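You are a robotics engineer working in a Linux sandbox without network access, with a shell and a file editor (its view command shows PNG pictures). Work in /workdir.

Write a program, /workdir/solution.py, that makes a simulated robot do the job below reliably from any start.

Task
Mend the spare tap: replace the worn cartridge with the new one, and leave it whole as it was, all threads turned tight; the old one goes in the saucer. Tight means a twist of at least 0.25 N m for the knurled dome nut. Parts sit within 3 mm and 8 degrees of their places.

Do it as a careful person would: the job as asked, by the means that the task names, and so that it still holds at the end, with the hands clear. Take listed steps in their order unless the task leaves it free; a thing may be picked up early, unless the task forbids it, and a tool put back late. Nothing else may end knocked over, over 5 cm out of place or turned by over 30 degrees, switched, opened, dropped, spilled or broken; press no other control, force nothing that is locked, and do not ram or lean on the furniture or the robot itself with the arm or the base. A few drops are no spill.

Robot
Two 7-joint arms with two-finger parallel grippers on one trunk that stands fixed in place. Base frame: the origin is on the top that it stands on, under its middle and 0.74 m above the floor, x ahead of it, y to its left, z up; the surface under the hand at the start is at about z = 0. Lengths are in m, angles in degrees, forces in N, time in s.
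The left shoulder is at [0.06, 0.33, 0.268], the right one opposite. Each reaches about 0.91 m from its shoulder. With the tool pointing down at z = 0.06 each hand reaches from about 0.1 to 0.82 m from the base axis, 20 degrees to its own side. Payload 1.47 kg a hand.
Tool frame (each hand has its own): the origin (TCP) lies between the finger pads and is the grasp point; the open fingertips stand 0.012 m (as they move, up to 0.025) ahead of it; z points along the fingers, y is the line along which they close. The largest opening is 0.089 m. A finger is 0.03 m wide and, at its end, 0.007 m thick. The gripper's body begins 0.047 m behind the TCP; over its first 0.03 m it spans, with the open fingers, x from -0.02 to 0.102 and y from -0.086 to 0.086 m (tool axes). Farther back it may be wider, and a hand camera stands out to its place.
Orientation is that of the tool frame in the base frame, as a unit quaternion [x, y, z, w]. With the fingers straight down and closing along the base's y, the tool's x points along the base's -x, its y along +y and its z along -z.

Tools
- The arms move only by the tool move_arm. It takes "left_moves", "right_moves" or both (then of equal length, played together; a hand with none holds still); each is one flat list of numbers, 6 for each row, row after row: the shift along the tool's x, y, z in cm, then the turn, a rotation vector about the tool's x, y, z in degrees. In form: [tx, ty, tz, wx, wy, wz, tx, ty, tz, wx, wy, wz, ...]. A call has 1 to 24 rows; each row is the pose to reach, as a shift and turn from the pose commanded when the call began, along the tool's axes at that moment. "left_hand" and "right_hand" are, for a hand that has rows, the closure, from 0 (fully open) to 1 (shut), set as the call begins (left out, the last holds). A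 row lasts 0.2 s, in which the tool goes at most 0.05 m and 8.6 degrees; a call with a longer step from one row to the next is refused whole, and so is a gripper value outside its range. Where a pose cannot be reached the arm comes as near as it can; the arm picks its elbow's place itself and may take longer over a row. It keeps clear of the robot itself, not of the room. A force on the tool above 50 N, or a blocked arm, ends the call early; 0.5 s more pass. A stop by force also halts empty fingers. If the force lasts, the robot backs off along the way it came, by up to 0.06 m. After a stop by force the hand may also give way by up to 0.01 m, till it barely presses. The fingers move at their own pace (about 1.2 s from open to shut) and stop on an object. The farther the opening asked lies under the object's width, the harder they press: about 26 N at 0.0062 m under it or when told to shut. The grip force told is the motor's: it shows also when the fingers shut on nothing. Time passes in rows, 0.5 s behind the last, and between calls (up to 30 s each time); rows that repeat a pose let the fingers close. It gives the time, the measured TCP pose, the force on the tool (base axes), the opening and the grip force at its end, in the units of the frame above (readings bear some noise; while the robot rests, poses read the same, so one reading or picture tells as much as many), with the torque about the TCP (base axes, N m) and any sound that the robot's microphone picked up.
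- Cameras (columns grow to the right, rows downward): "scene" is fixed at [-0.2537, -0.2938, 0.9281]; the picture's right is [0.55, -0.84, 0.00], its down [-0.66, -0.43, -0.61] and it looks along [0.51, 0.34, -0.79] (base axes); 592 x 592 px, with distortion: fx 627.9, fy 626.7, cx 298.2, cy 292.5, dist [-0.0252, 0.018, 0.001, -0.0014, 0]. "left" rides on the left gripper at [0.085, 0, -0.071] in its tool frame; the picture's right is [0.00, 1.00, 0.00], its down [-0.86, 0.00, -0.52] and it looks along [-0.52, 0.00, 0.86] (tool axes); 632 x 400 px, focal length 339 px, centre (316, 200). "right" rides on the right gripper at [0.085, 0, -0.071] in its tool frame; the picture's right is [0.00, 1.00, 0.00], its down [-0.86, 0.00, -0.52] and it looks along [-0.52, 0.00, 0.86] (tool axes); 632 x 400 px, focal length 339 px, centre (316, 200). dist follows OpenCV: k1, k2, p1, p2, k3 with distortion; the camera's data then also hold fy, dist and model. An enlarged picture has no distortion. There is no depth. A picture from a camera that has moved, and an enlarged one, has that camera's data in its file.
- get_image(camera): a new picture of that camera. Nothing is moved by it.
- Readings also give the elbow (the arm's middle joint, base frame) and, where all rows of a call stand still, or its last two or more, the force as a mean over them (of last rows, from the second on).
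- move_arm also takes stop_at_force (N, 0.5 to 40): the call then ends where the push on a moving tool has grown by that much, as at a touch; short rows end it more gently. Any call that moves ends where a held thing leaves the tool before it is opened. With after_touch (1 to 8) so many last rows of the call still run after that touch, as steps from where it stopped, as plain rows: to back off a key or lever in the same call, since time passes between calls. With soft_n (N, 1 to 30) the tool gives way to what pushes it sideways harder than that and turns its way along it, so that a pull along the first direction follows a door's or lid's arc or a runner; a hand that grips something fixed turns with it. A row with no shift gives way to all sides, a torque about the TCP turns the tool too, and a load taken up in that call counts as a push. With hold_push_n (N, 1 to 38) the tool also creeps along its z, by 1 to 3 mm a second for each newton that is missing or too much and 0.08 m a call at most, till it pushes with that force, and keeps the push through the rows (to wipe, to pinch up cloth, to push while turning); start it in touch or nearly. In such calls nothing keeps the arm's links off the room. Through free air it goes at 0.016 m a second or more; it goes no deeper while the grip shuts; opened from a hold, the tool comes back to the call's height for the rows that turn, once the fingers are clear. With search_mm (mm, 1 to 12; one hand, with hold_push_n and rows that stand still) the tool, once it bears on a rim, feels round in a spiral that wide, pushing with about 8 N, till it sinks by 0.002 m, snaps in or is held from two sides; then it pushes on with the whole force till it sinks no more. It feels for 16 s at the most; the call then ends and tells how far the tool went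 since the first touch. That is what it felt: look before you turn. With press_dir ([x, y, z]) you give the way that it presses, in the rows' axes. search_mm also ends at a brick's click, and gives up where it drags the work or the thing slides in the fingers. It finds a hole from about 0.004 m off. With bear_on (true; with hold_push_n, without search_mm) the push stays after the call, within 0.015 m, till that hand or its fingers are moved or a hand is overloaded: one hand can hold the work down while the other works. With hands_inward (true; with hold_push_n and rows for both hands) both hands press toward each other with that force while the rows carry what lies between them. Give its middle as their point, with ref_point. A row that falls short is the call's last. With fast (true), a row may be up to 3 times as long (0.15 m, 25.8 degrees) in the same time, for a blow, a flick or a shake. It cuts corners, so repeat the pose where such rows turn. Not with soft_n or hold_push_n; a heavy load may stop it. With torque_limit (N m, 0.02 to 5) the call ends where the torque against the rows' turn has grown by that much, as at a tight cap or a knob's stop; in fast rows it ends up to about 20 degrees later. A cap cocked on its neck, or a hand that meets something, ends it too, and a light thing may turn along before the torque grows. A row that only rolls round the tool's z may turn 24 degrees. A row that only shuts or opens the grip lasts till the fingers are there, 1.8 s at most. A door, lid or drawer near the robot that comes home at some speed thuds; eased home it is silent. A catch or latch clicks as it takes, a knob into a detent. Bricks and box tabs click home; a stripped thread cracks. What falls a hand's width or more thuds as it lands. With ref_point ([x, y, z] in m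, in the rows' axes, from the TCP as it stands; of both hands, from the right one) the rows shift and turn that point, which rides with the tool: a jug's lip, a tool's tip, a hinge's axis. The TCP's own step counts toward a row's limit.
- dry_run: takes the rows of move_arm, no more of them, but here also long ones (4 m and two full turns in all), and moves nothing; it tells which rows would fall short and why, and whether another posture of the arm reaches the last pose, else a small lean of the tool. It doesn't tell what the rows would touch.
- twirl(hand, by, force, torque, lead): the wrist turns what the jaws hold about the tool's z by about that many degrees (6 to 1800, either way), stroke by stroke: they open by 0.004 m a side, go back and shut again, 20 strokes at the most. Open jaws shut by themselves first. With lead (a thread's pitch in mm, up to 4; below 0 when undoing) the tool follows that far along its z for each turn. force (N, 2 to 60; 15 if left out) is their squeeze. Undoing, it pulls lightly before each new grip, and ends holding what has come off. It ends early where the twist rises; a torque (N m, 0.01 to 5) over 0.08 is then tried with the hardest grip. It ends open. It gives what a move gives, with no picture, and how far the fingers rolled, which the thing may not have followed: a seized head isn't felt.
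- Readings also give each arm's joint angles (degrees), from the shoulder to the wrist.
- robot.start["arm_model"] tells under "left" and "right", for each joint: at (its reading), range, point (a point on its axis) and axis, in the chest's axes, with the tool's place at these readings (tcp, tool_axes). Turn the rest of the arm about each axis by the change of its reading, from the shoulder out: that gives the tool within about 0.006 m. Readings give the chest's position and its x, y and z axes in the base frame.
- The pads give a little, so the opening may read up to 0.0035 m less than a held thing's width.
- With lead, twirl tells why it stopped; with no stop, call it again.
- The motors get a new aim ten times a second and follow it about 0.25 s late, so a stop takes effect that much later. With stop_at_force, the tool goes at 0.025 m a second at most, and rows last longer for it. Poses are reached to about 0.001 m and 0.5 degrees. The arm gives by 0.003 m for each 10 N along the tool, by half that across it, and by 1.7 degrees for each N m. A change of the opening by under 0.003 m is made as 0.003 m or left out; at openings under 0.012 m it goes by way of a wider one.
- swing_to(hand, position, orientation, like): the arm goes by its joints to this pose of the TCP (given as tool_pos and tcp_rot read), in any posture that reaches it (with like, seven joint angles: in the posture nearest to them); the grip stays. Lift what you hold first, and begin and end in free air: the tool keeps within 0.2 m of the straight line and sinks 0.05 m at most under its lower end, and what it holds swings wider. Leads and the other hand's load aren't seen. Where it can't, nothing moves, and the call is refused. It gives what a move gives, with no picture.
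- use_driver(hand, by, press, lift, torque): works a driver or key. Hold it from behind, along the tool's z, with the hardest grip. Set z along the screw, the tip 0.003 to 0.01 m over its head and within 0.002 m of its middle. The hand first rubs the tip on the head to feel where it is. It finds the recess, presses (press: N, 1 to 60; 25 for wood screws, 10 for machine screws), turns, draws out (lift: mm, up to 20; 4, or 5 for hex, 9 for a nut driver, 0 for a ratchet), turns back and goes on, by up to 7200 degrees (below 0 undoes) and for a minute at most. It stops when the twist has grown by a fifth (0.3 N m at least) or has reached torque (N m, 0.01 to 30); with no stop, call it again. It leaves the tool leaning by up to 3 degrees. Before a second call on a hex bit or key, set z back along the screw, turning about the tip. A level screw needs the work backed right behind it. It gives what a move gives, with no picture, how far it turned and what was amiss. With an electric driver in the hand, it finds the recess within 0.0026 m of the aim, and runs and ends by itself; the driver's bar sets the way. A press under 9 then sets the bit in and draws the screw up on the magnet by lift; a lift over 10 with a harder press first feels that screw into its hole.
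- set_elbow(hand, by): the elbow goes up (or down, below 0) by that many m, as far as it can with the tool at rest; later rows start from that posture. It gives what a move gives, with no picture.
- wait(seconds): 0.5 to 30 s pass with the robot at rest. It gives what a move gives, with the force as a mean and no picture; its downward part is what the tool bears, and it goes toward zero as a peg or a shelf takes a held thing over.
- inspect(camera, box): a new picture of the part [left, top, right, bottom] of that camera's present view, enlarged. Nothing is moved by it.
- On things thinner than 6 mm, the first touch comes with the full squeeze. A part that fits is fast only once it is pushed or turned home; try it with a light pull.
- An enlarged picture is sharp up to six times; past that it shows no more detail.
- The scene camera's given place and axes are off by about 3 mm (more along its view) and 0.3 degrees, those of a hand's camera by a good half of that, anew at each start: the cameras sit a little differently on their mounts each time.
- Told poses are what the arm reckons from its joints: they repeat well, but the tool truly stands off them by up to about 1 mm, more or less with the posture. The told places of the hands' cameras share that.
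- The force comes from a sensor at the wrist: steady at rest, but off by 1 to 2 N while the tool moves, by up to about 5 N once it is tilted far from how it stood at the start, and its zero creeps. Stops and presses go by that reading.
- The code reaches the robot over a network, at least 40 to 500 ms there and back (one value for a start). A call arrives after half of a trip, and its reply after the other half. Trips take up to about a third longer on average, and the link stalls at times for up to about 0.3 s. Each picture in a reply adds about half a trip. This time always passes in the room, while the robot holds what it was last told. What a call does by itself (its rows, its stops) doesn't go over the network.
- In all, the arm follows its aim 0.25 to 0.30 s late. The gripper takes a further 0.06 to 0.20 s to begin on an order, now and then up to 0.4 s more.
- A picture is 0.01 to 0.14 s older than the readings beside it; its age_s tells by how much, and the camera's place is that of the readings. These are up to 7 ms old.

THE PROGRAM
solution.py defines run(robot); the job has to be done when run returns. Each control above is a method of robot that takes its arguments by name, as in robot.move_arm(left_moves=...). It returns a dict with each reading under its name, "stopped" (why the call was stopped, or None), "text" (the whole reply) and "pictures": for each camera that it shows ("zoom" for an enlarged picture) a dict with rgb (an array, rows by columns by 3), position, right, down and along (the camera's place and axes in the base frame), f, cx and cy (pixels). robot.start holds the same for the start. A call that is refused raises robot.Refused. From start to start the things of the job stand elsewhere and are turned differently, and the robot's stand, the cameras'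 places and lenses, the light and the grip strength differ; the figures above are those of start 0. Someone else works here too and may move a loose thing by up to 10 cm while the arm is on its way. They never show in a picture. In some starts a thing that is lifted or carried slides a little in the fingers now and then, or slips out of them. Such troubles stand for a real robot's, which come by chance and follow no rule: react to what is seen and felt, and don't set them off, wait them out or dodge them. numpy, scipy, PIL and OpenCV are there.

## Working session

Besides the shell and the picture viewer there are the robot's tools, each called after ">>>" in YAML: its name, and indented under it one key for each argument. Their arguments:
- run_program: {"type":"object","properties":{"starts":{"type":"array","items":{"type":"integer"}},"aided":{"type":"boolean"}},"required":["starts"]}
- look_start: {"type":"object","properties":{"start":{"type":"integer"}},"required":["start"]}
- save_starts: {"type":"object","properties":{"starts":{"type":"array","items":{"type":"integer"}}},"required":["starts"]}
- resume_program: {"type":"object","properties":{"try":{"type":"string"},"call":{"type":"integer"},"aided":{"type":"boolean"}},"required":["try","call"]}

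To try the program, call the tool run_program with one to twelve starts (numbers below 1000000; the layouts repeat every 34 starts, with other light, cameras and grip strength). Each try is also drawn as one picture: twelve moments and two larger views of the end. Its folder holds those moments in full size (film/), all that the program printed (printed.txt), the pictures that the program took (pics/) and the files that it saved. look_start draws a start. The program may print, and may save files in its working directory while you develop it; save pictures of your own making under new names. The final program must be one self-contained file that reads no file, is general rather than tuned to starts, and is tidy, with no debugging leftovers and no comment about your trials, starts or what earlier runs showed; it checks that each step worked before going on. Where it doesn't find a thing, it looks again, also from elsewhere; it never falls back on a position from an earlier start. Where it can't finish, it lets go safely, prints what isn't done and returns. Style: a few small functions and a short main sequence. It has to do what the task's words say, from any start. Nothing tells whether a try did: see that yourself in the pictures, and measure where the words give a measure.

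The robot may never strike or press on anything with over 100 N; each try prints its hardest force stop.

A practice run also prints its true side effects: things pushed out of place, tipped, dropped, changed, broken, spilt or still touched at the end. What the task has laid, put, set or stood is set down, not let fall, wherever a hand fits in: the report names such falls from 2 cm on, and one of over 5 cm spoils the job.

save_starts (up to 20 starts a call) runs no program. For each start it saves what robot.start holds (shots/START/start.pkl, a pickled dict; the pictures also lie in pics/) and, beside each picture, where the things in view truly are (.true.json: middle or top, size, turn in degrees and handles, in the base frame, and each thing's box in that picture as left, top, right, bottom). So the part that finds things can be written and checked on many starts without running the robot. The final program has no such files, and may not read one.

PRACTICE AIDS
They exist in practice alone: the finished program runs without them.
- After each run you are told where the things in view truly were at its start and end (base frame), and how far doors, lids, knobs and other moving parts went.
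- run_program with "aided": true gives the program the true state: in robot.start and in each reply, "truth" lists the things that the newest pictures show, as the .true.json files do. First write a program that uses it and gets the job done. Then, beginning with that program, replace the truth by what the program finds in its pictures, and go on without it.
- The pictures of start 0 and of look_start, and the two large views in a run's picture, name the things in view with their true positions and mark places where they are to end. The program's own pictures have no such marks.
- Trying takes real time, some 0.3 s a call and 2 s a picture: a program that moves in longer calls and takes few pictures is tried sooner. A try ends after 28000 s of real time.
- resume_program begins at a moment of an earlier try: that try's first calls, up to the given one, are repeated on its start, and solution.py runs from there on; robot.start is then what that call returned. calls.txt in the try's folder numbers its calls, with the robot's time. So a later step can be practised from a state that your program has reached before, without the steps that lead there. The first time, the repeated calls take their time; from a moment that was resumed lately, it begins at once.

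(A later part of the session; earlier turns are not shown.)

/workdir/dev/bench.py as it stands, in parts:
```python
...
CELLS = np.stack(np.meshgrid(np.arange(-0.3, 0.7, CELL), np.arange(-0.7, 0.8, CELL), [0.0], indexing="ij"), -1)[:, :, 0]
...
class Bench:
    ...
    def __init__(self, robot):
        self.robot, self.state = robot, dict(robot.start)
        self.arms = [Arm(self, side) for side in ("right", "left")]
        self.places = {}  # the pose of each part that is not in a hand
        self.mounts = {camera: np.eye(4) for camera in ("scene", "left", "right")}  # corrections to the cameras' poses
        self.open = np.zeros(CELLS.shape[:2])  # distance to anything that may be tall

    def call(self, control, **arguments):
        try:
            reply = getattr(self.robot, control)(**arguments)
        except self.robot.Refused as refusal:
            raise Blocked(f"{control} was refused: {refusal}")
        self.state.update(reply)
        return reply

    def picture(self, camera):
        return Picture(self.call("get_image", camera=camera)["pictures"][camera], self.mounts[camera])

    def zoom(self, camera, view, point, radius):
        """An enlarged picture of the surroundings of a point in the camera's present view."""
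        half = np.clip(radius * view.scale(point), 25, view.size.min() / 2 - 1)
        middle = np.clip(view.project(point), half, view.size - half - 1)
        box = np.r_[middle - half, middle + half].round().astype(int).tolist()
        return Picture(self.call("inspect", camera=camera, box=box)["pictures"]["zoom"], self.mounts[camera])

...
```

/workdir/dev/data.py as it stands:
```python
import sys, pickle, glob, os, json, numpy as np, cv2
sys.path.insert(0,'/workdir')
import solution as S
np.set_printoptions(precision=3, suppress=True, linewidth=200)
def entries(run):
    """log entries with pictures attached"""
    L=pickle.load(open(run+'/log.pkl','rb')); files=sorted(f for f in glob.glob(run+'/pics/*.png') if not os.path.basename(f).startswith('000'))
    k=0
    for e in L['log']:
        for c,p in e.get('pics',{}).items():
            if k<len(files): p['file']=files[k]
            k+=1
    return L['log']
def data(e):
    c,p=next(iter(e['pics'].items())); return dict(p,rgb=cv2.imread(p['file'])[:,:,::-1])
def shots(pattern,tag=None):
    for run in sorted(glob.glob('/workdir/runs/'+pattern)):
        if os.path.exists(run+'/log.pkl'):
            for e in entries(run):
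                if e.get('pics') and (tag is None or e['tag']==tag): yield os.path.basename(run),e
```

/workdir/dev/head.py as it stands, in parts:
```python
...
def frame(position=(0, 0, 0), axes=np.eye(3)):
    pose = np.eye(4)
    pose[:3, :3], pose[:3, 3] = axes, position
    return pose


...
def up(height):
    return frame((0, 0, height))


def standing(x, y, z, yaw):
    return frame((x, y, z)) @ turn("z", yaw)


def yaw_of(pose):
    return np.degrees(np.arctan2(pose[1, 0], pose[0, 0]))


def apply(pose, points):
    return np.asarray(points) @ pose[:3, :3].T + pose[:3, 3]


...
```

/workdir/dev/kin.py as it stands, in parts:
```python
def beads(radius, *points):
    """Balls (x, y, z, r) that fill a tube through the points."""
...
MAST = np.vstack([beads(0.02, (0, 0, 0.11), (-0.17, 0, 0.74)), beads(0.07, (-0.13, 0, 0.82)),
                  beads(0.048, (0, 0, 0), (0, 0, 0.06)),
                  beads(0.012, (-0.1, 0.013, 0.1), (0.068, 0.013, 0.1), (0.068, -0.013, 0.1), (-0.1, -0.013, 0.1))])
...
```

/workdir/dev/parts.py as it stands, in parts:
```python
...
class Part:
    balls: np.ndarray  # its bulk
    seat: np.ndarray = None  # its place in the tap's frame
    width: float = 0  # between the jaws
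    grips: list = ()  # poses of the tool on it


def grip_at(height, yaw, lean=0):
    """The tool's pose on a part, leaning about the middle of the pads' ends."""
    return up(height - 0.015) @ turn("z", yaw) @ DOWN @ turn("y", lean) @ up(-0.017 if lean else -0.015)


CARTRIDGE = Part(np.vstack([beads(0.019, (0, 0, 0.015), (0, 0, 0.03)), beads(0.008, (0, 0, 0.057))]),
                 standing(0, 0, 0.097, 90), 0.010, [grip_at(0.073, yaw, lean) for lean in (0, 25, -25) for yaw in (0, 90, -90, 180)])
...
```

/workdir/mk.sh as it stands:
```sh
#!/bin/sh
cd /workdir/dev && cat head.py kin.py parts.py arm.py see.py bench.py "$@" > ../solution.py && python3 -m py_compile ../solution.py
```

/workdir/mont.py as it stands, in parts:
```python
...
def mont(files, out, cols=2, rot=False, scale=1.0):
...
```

View /workdir/pics/m.png

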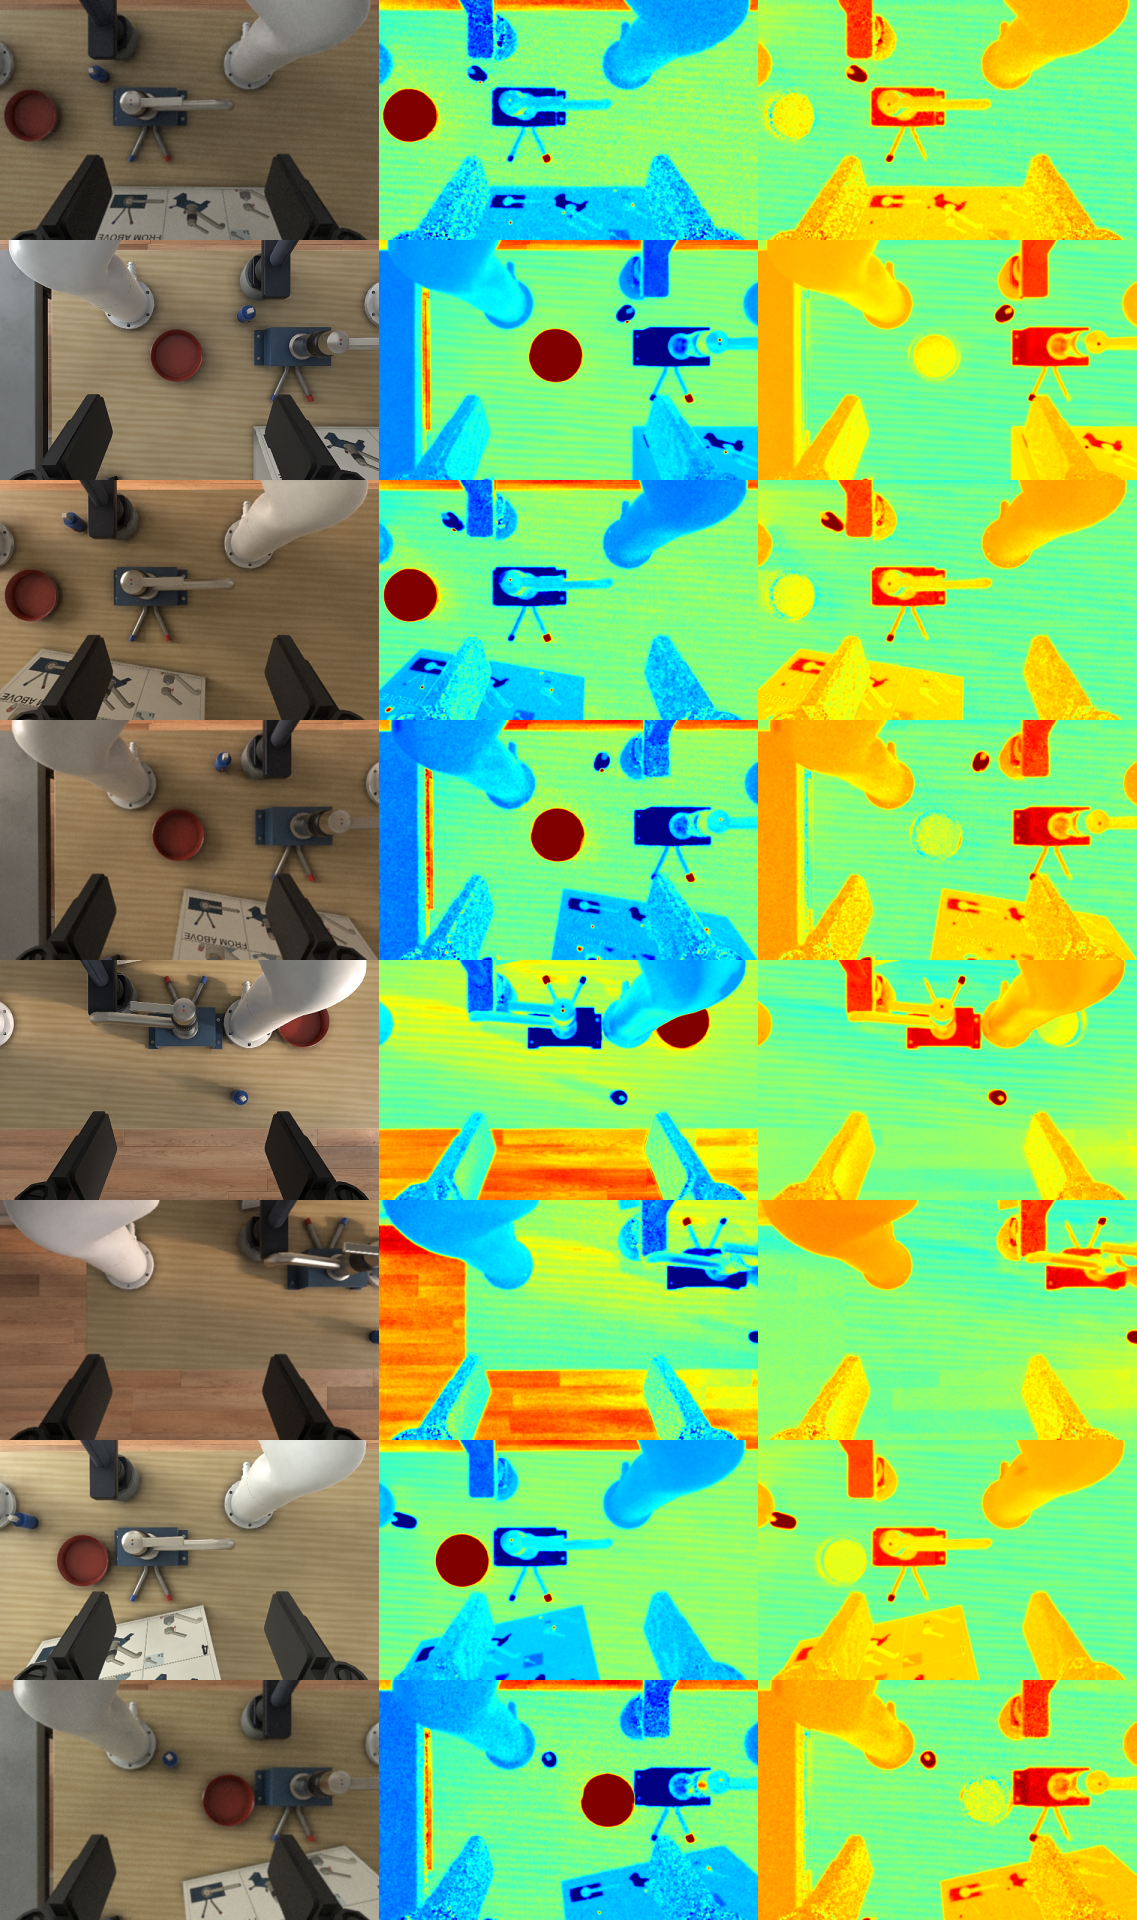

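```bash
cd /workdir && cat > dev/see.py <<'E'
# ---------------------------------------------------------------- seeing

class Picture:
    """A picture with its camera, and its colours as logs of their ratio to the bench top's."""

    def __init__(self, data, mount, bare=None, wood=None):
        self.told = frame(data["position"], np.c_[data["right"], data["down"], data["along"]])
        self.pose = self.told @ mount
        self.focal, self.centre = np.array([data["f"], data.get("fy", data["f"])]), np.array([data["cx"], data["cy"]])
        rgb = cv2.GaussianBlur(np.asarray(data["rgb"], np.float32), (0, 0), 1) + 3
        if "dist" in data:
            matrix = np.c_[np.diag([*self.focal, 1])[:, :2], [*self.centre, 1]]
            rgb = np.maximum(cv2.undistort(rgb, matrix, np.array(data["dist"])), 3)
        self.size = np.array(rgb.shape[1::-1])
        self.wood = wood
        if bare is not None:
            colours = self.sample(rgb, bare)
            colours = colours[colours[:, 2] < 0.88 * colours[:, 0]]
            self.wood = np.median(colours, 0) if len(colours) > 30 or wood is None else wood
        r, g, b = np.log(rgb / self.wood).transpose(2, 0, 1)
        red, blue, light = r - g, b - g, (r + g + b) / 3
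        warm = (blue - red < 0.15) & (light > -1)
        self.masks = {"warm": warm, "wood": warm & (abs(red + 0.5 * blue) < 0.065),
                      "red": red > 0.3, "blue": blue - red > 0.85, "teal": (blue > 0.3) & (red < -0.2) & (blue < 0.7),
                      "dark": (light < -0.45) & (blue - red > 0.12) | (light < -1.1)}
        self.redness = r - b

    def project(self, points, pose=None):
        local = apply(inv(self.pose if pose is None else pose), points)
        return local[..., :2] / np.maximum(local[..., 2:], 1e-3) * self.focal + self.centre

    def onto(self, pixel, height):
        """Where the pixel's ray meets the level plane at that height."""
        ray = self.pose[:3, :3] @ np.r_[(pixel - self.centre) / self.focal, 1]
        return self.pose[:3, 3] + ray * (height - self.pose[2, 3]) / min(ray[2], -1e-3)

    def scale(self, point):
        """Pixels to the metre there."""
        return self.focal[0] / max(apply(inv(self.pose), point)[2], 1e-3)

    def sample(self, image, points):
        """The image's values at the points; zero for those out of view."""
        pixels = self.project(points).round().astype(int).clip(-1, self.size) + 1
        return np.pad(image, [(1, 1), (1, 1), (0, 0)][:image.ndim])[pixels[..., 1], pixels[..., 0]]

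    def blobs(self, mask, join=0):
        """The pixels (column, row) of each patch of the mask; patches within `join` pixels count as one."""
        labels = ndimage.label(cv2.dilate(mask.astype(np.uint8), np.ones((join + 1, join + 1))))[0] * mask
        return [np.c_[columns, rows] for rows, columns in ndimage.value_indices(labels, ignore_value=0).values() if len(rows) > 8]


COMPASS = np.array([np.cos(np.linspace(0, 2 * np.pi, 49)[1:]), np.sin(np.linspace(0, 2 * np.pi, 49)[1:])])


def fit_outline(view, pixels, shape, pose_of, guess, slack):
    """Fit a convex shape round the pixels, of which some may be hidden: its pose and the share of its outline that agrees."""
    extent = (cv2.convexHull(pixels.astype(np.int32))[:, 0] @ COMPASS).max(0) + 0.5
    unit = max(slack * view.scale(pose_of(guess)[:3, 3]), 1.2)

    def excess(values):
        return (extent - (view.project(apply(pose_of(values), shape)) @ COMPASS).max(0)) / unit

    def errors(values):
        over = excess(values)
        return np.where(over > 0, over, -np.sqrt(np.log1p(over ** 2)))

    values = least_squares(errors, guess, x_scale="jac", max_nfev=40).x
    return pose_of(values), np.mean(abs(excess(values)) < 1.5) - np.mean(excess(values) > 3)


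def find_shape(view, name, slack=0.002):
    """The part's pose on the bench by its colour and outline, with a score up to 1."""
    part, found = PARTS[name], [(None, 0)]
    for pixels in view.blobs(view.masks[part.colour], 2):
        middle = view.onto(pixels.mean(0), part.shape[:, 2].mean())
        outline = view.project(part.shape + middle * (1, 1, 0)).astype(np.float32)
        if not 0.25 < len(pixels) / max(cv2.contourArea(cv2.convexHull(outline)), 1) < 1.4 or abs(middle).max() > 0.75:
            continue
        for yaw in (0, 60, 120) if name == "tap" else (0,):
            pose, agree = fit_outline(view, pixels, part.shape, lambda v: standing(v[0], v[1], 0, yaw + v[2:].sum()),
                                      [*middle[:2], 1.0][:2 + (name == "tap")], slack)
            around = apply(pose, part.shape * (1.3, 1.3, 1))
            around = around[~view.sample(view.masks[part.colour], around)]
            found.append((pose, agree * min(1, 2 * view.sample(view.masks["warm"], around).sum() / max(len(around), 1))))
    return max(found, key=lambda candidate: candidate[1])


def find_dots(view, height):
    """The handle's pose by its red and blue dots, which lie at that height, and their pixels."""
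    span = int(0.006 * view.scale(view.onto(view.size / 2, height))) | 1
    disc, dots = cv2.getStructuringElement(cv2.MORPH_ELLIPSE, (span, span)), []
    for sign in (1, -1):
        peaks = cv2.morphologyEx(sign * view.redness, cv2.MORPH_TOPHAT, disc)
        dots.append([])
        for pixels in view.blobs(peaks > 0.2):
            weights = peaks[pixels[:, 1], pixels[:, 0]]
            pixels = pixels[weights > 0.5 * np.percentile(weights, 90)]
            point = view.onto(pixels.mean(0), height)
            if 0.0022 < 4 * np.sqrt(np.linalg.eigvalsh(np.cov(pixels.T, bias=True))[1]) / view.scale(point) < 0.0052:
                dots[-1].append((weights.mean(), pixels.mean(0), point))
    pairs = [(min(red[0], blue[0]), red, blue) for red in dots[0] for blue in dots[1]
             if abs(norm(red[2] - blue[2]) - 2 * DOTS[0, 1]) < 0.0012]
    if not pairs:
        return None, None
    _, red, blue = max(pairs, key=lambda pair: pair[0])
    (x, y, _), (dx, dy, _) = (red[2] + blue[2]) / 2, red[2] - blue[2]
    return standing(x, y, height - DOTS[0, 2], np.degrees(np.arctan2(-dx, dy))), np.array([red[1], blue[1]])


def find_lug(view, pose):
    """How far about its axis, in degrees, the lug of a cartridge at that pose lies from the pose's x, if it shows."""
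    yaws = np.arange(-180, 180, 2)
    ring = apply(pose, LUG[0] * np.c_[np.cos(np.radians(yaws)), np.sin(np.radians(yaws)), 0 * yaws] + (0, 0, LUG[1]))
    scale, found = view.scale(pose[:3, 3]), []
    for pixels in view.blobs(view.masks["red"]):
        off = norm(view.project(ring) - pixels.mean(0), axis=1) / scale
        if off.min() < 0.004 and 3e-6 < len(pixels) / scale ** 2 < 1e-4:
            found.append((len(pixels), yaws[off.argmin()]))
    return max(found)[1] if found else None


E
python3 - <<'E'
s=open('dev/parts.py').read()
s=s.replace('''    balls: np.ndarray  # its bulk
''','''    balls: np.ndarray  # its bulk
    colour: str = None
    shape: np.ndarray = None  # points whose hull is the piece of that colour
''')
s=s.replace('''def grip_at(''','''def rings(*sizes):
    """Points on circles (radius, height) round the z axis."""
    angles = np.linspace(0, 2 * np.pi, 48, endpoint=False)
    return np.array([(radius * np.cos(a), radius * np.sin(a), z) for radius, z in sizes for a in angles])


def grip_at(''')
s=s[:s.index('CARTRIDGE = ')]+'''DOTS = np.array([(0, 0.0034, 0.027), (0, -0.0034, 0.027)])  # the handle's red and blue dot
LUG = (0.0195, 0.021)  # radius and height of its middle
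CARTRIDGE = Part(
    np.vstack([beads(0.019, (0, 0, 0.015), (0, 0, 0.03)), beads(0.008, (0, 0, 0.057))]),
    "blue", rings((0.0175, 0), (0.0175, 0.04), (0.012, 0.046)),
    standing(0, 0, 0.097, 90), 0.010, [grip_at(0.073, yaw, lean) for lean in (0, 25, -25) for yaw in (0, 90, -90, 180)])
PARTS = {
    "tap": Part(
        np.vstack([beads(0.026, (0, 0, 0.05), (0, 0, 0.105)), beads(0.014, (0.04, 0, 0.078), (0.175, 0, 0.125)),
                   beads(0.026, (-0.05, 0.02, 0.022), (0.05, 0.02, 0.022), (0.05, -0.02, 0.022), (-0.05, -0.02, 0.022)),
                   beads(0.018, (-0.05, -0.125, 0.012), (0, -0.04, 0.012), (0.05, -0.125, 0.012))]),
        "teal", np.array([(s * x, y, z) for x, z in ((0.093, 0), (0.07, 0.045)) for s in (-1, 1) for y in (-0.044, 0.044)])),
    "saucer": Part(
        beads(0.018, *rings((0.048, 0.008))[[*range(0, 48, 6), 0]]), "red", rings((0.055, 0), (0.064, 0.023))),
    "handle": Part(
        np.vstack([beads(0.022, (0, 0, 0.012)), beads(0.011, (0.025, 0, 0.025), (0.085, 0, 0.036))]),
        seat=up(0.144), width=0.042, grips=[grip_at(0.024, yaw) for yaw in (0, 180)]),
    "nut": Part(
        beads(0.026, (0, 0, 0.012)), "dark", rings((0.0255, 0), (0.0255, 0.018), (0.023, 0.025), (0.018, 0.029)),
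        up(0.114), 0.051, [grip_at(0.023, yaw) for yaw in range(0, 360, 45)]),
    "worn cartridge": CARTRIDGE,
    "new cartridge": CARTRIDGE,
}


'''
open('dev/parts.py','w').write(s)
s=open('dev/bench.py').read()
s=s.replace('''        self.open = np.zeros''','''        self.woods = {}  # the bench top's colour in each camera
        self.bare = (abs(CELLS[..., 0] - 0.17) < 0.12) & (abs(CELLS[..., 1]) < 0.3)  # where the top lies bare
        self.open = np.zeros''')
s=s.replace('''        return Picture(self.call("get_image", camera=camera)["pictures"][camera], self.mounts[camera])
''','''        data = self.call("get_image", camera=camera)["pictures"][camera]
        view = Picture(data, self.mounts[camera], CELLS[self.bare], self.woods.get(camera))
        self.woods[camera] = view.wood
        return view
''')
s=s.replace('["pictures"]["zoom"], self.mounts[camera])','["pictures"]["zoom"], self.mounts[camera], wood=view.wood)')
open('dev/bench.py','w').write(s)
E
./mk.sh x1.py aid.py
cat > dev/t_see.py <<'E'
import sys,time; sys.path.insert(0,'/workdir/dev')
from data import *
from mont import mont
BARE=S.CELLS[(abs(S.CELLS[...,1])<0.3)&(abs(S.CELLS[...,0]-0.17)<0.12)]
def err(p,t,yaw=False):
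    if p is None: return None
    d=(p[:2,3]-t[:2,3])*1000
    return '%.1f,%.1f'%tuple(d)+(' %.1f'%((S.yaw_of(p)-S.yaw_of(t)+180)%360-180) if yaw else '')
def paint(P,rgb):
    im=(rgb[:,:,::-1]*0.5).astype(np.uint8)
    for k,c in (('warm',(0,70,130)),('wood',(0,130,130)),('dark',(90,0,90)),('teal',(200,200,0)),('blue',(255,0,0)),('red',(0,0,255))): im[P.masks[k]]=c
    return im
if __name__=='__main__':
  ims=[]; wood={}
  for run,e in shots(sys.argv[1]):
    cam=e['kw']['camera']; D=data(e); t0=time.time()
    P=S.Picture(D,np.eye(4),BARE) if e['control']=='get_image' else S.Picture(D,np.eye(4),wood=wood[cam]); wood[cam]=P.wood
    T=e['places']; out=[]
    if e['tag']=='survey':
        for n in ('tap','saucer','new cartridge'):
            p,s=S.find_shape(P,n); out.append((n[:3],err(p,T[n],n=='tap') if n in T else p is not None and p[:2,3],round(s,2)))
    elif e['tag'].startswith('hub'):
        p,px=S.find_dots(P,0.171); out.append(err(p,T['handle'],True))
    elif e['tag']=='cart':
        p,s=S.find_shape(P,'new cartridge',0.0005); out+=[err(p,T['new cartridge']),round(s,2)]
        if p is not None: out+=[S.find_lug(P,p),S.yaw_of(T['new cartridge']).round()]
    print(run,cam,e['tag'],e['control'][:3],*out,'%.2fs'%(time.time()-t0))
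    if e['tag'] in sys.argv[2:]: ims+=[D['rgb'][:,:,::-1],paint(P,D['rgb'])]
  if ims: mont(ims,'/workdir/pics/m.png',4,scale=0.7)
E
python3 dev/t_see.py '014*' cart
```

```text
Traceback (most recent call last):
  File "/workdir/dev/t_see.py", line 21, in <module>
    p,s=S.find_shape(P,n); out.append((n[:3],err(p,T[n],n=='tap') if n in T else p is not None and p[:2,3],round(s,2)))
        ~~~~~~~~~~~~^^^^^
  File "/workdir/solution.py", line 453, in find_shape
    pose, agree = fit_outline(view, pixels, part.shape, lambda v: standing(v[0], v[1], 0, yaw + v[2:].sum()),
                  ~~~~~~~~~~~^^^^^^^^^^^^^^^^^^^^^^^^^^^^^^^^^^^^^^^^^^^^^^^^^^^^^^^^^^^^^^^^^^^^^^^^^^^^^^^^
  File "/workdir/solution.py", line 431, in fit_outline
    unit = max(slack * view.scale(pose_of(guess)[:3, 3]), 1.2)
                                  ~~~~~~~^^^^^^^
  File "/workdir/solution.py", line 453, in <lambda>
    pose, agree = fit_outline(view, pixels, part.shape, lambda v: standing(v[0], v[1], 0, yaw + v[2:].sum()),
                                                                                                ^^^^^^^^^
AttributeError: 'list' object has no attribute 'sum'
```

View /workdir/pics/m.png

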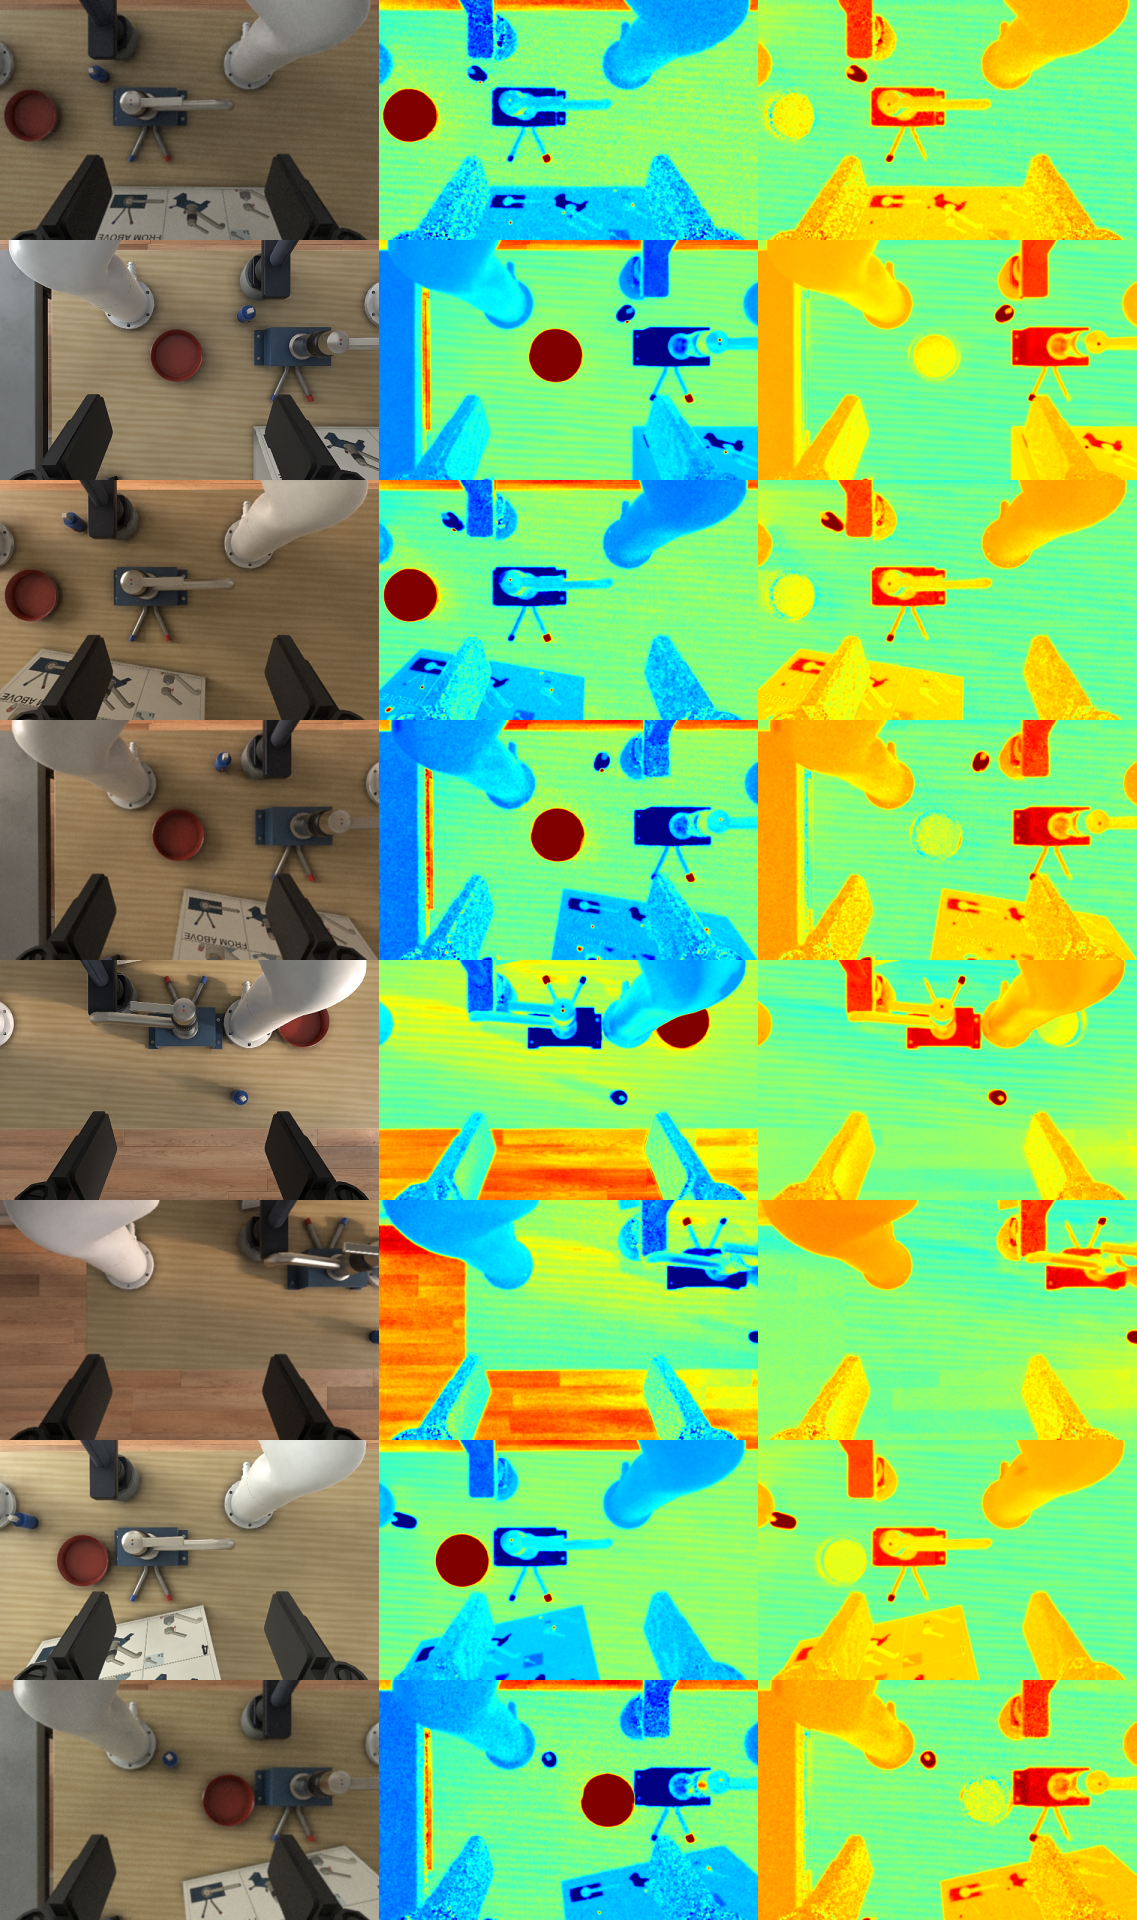

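```bash
cd /workdir && sed -i 's/yaw + v\[2:\].sum()/yaw + sum(v[2:])/' dev/see.py && ./mk.sh x1.py aid.py && rm -f pics/m.png && python3 dev/t_see.py '014*' cart
```

```text
014_start106 scene survey get ('tap', None, 0) ('sau', False, 0) ('new', None, 0) 0.04s
014_start106 left survey get ('tap', '-0.1,-2.5 0.6', np.float64(1.0)) ('sau', array([ 0.191, -0.212]), np.float64(0.9)) ('new', '0.6,0.3', np.float64(0.48)) 0.03s
014_start106 right survey get ('tap', '-1.6,-0.4 0.2', np.float64(1.0)) ('sau', '-1.5,-0.8', np.float64(1.0)) ('new', '-2.0,-0.4', np.float64(0.79)) 0.03s
014_start106 left hub far ins 0.3,-1.1 0.1 0.05s
014_start106 left hub get 0.5,1.3 -0.5 0.02s
014_start106 left hub ins 0.2,1.7 0.0 0.24s
014_start106 left cart get 0.1,3.1 0.75 10 13.0 0.02s
014_start106 left cart ins -0.1,3.0 0.6 14 13.0 0.02s
014_start107 scene survey get ('tap', '-14.9,-8.4 14.7', np.float64(0.52)) ('sau', False, 0) ('new', '-3.0,-0.8', np.float64(0.92)) 0.04s
014_start107 left survey get ('tap', '-1.9,-2.8 -0.1', np.float64(1.0)) ('sau', '-1.6,-1.5', np.float64(0.81)) ('new', '-1.6,-1.3', np.float64(0.46)) 0.03s
014_start107 right survey get ('tap', '-1.5,-2.0 0.3', np.float64(0.9)) ('sau', '-1.3,0.6', np.float64(1.0)) ('new', '1.3,-2.5', np.float64(0.54)) 0.04s
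014_start107 left hub far ins -0.8,-1.9 0.1 0.05s
014_start107 left hub get 0.5,-0.7 -0.5 0.01s
014_start107 left hub ins 0.2,-0.3 0.0 0.25s
014_start107 left cart get 0.9,-0.1 0.9 0 1.0 0.01s
014_start107 left cart ins 0.6,0.1 0.88 2 1.0 0.01s
014_start120 scene survey get ('tap', '-3.8,6.3 -179.0', np.float64(0.75)) ('sau', '-3.2,2.6', np.float64(0.6)) ('new', '-2.3,0.1', np.float64(0.5)) 0.06s
014_start120 left survey get ('tap', '-2.9,0.5 179.6', np.float64(0.77)) ('sau', '-0.8,-0.8', np.float64(0.59)) ('new', '-2.0,-0.4', np.float64(0.6)) 0.03s
014_start120 right survey get ('tap', '27.3,-9.4 155.9', np.float64(0.27)) ('sau', None, 0) ('new', '-142.3,-207.5', np.float64(0.04)) 0.03s
014_start120 left hub far ins -1.0,1.3 -0.1 0.04s
014_start120 right hub get 2.0,0.2 -1.9 0.02s
014_start120 right hub ins 1.9,0.4 -0.0 0.25s
014_start120 right cart get 2.0,1.8 0.54 None 124.0 0.01s
014_start120 right cart ins 1.2,2.0 0.54 None 124.0 0.01s
014_start134 scene survey get ('tap', '10.7,3.6 0.1', np.float64(0.73)) ('sau', '8.6,5.1', np.float64(0.79)) ('new', '-1.0,7.6', np.float64(0.45)) 0.05s
014_start134 left survey get ('tap', '0.1,1.1 -0.1', np.float64(1.0)) ('sau', '0.3,4.2', np.float64(1.0)) ('new', '0.6,3.6', np.float64(0.48)) 0.04s
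014_start134 right survey get ('tap', '2.3,-0.3 0.6', np.float64(0.73)) ('sau', '1.5,1.3', np.float64(1.0)) ('new', '3.5,1.4', np.float64(0.58)) 0.05s
014_start134 left hub far ins 0.3,1.8 -0.0 0.05s
014_start134 left hub get 0.5,0.3 0.4 0.02s
014_start134 left hub ins 0.3,0.6 0.2 0.26s
014_start134 left cart get 0.3,-0.3 0.48 None -138.0 0.01s
014_start134 left cart ins -0.0,-0.4 0.5 None -138.0 0.01s
```

View /workdir/pics/m.png

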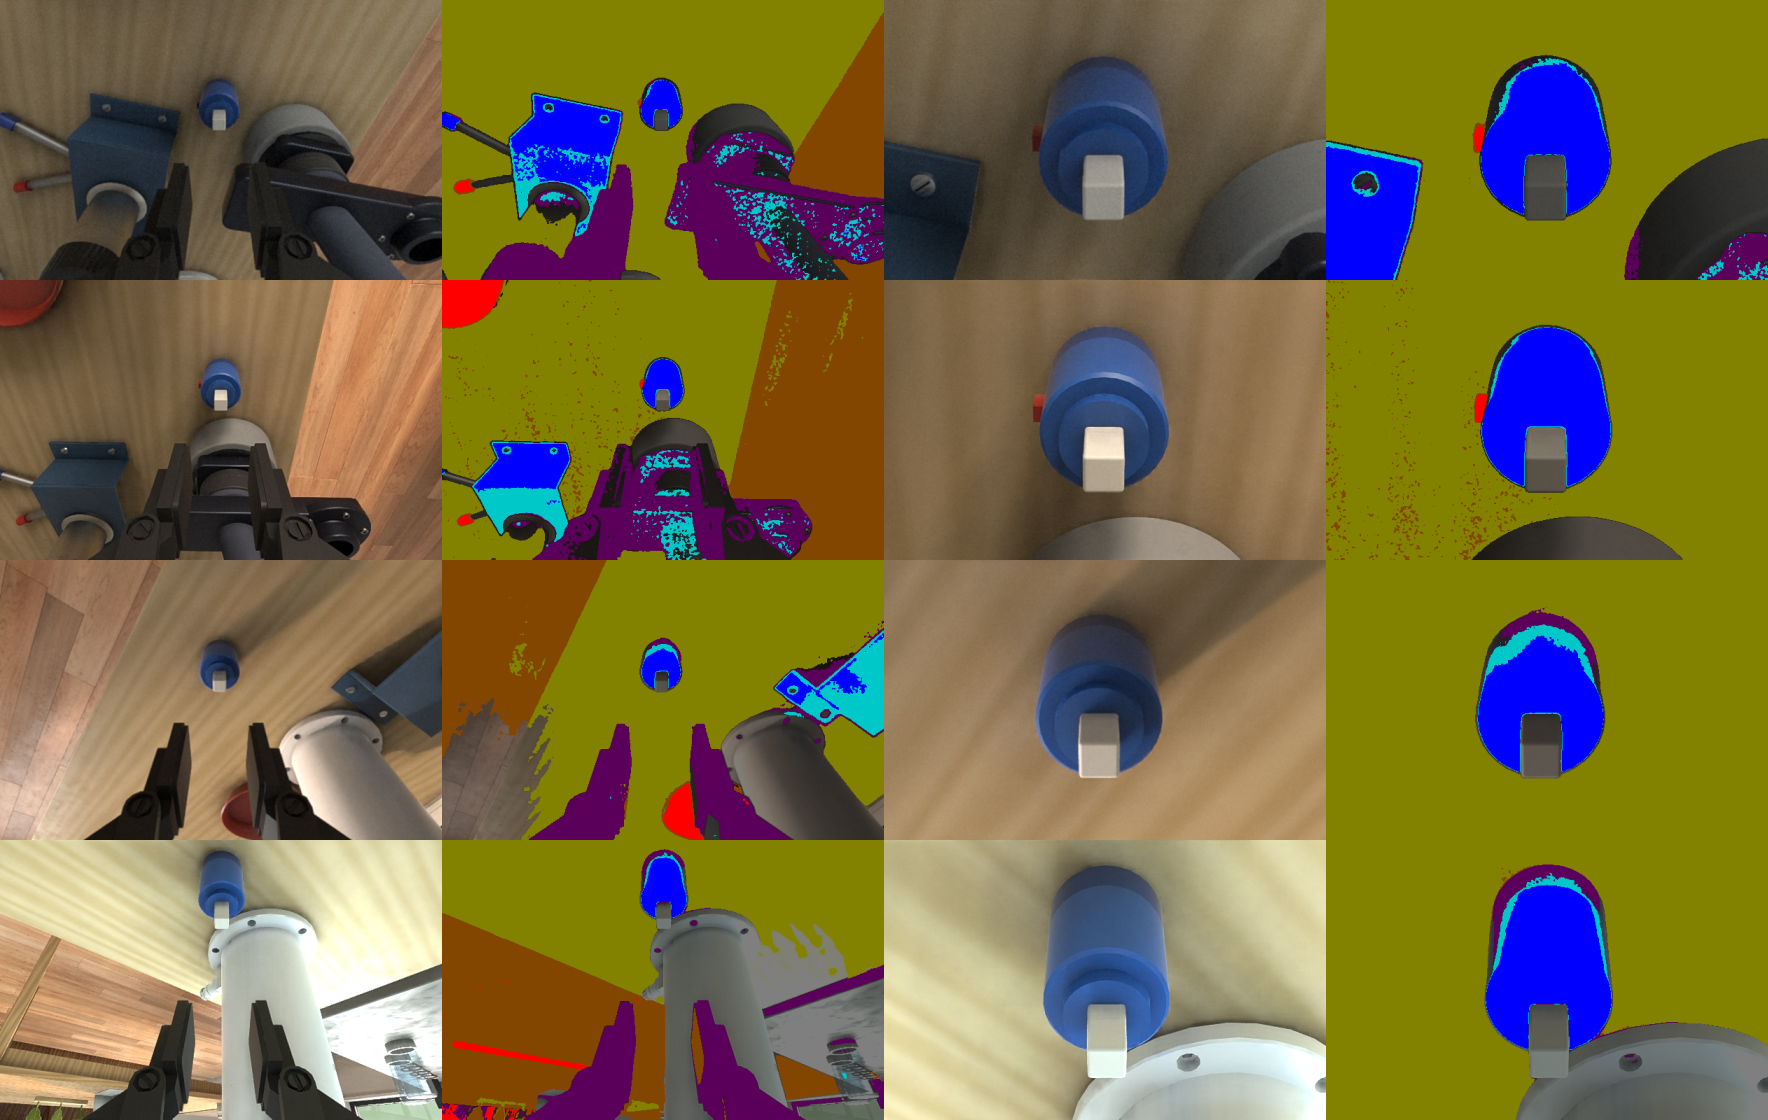

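```bash
cd /workdir && cat > /tmp/t.py <<'E'
import sys; sys.path.insert(0,'/workdir/dev')
from data import *
from t_see import BARE
img=np.full((800,800,3),255,np.uint8)
def dot(a,b,c):
    for x,y in zip(a,b): cv2.circle(img,(int(600+x*500),int(750-y*500)),1,c,-1)
for v in np.arange(-1.2,1.6,0.2):
    cv2.line(img,(int(600+v*500),0),(int(600+v*500),800),(220,220,220)); cv2.line(img,(0,int(750-v*500)),(800,int(750-v*500)),(220,220,220))
    cv2.putText(img,'%.1f'%v,(int(600+v*500),795),0,0.4,(0,0,0)); cv2.putText(img,'%.1f'%v,(2,int(750-v*500)),0,0.4,(0,0,0))
rng=np.random.default_rng(0)
for run,e in shots('014*'):
    if e['control']!='get_image' or e['kw']['camera']=='scene': continue
    D=data(e); P=S.Picture(D,np.eye(4),BARE); rgb=cv2.GaussianBlur(D['rgb'].astype(np.float32),(0,0),1)+3
    L=np.log(rgb/P.wood); a,b=L[...,0]-L[...,1],L[...,2]-L[...,1]
    def region(pts,c,n=150,er=5):
        m=np.zeros(a.shape,np.uint8); cv2.fillConvexPoly(m,cv2.convexHull(P.project(pts).astype(np.int32)),1); m=cv2.erode(m,np.ones((er,er)))>0
        m&=b>0.25
        if m.sum()>10: i=rng.integers(0,m.sum(),n); dot(a[m][i],b[m][i],c)
    if e['tag']=='cart':
        p,s=S.find_shape(P,'new cartridge'); region(S.apply(p,S.CARTRIDGE.shape),(255,0,0),700,3)
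    if e['tag']=='survey' and e['kw']['camera']=='left':
        region(S.apply(e['places']['tap'],S.PARTS['tap'].shape),(0,170,0),500)
        region(S.MAST[:12,:3]+rng.normal(0,.004,(12,3)),(0,0,255),100)
    if e['tag']=='cart': region(S.apply(e['places']['tap'],S.PARTS['tap'].shape),(0,200,200),300)
cv2.imwrite('/workdir/pics/m.png',img)
E
python3 /tmp/t.py
```

```text
(no output)
```

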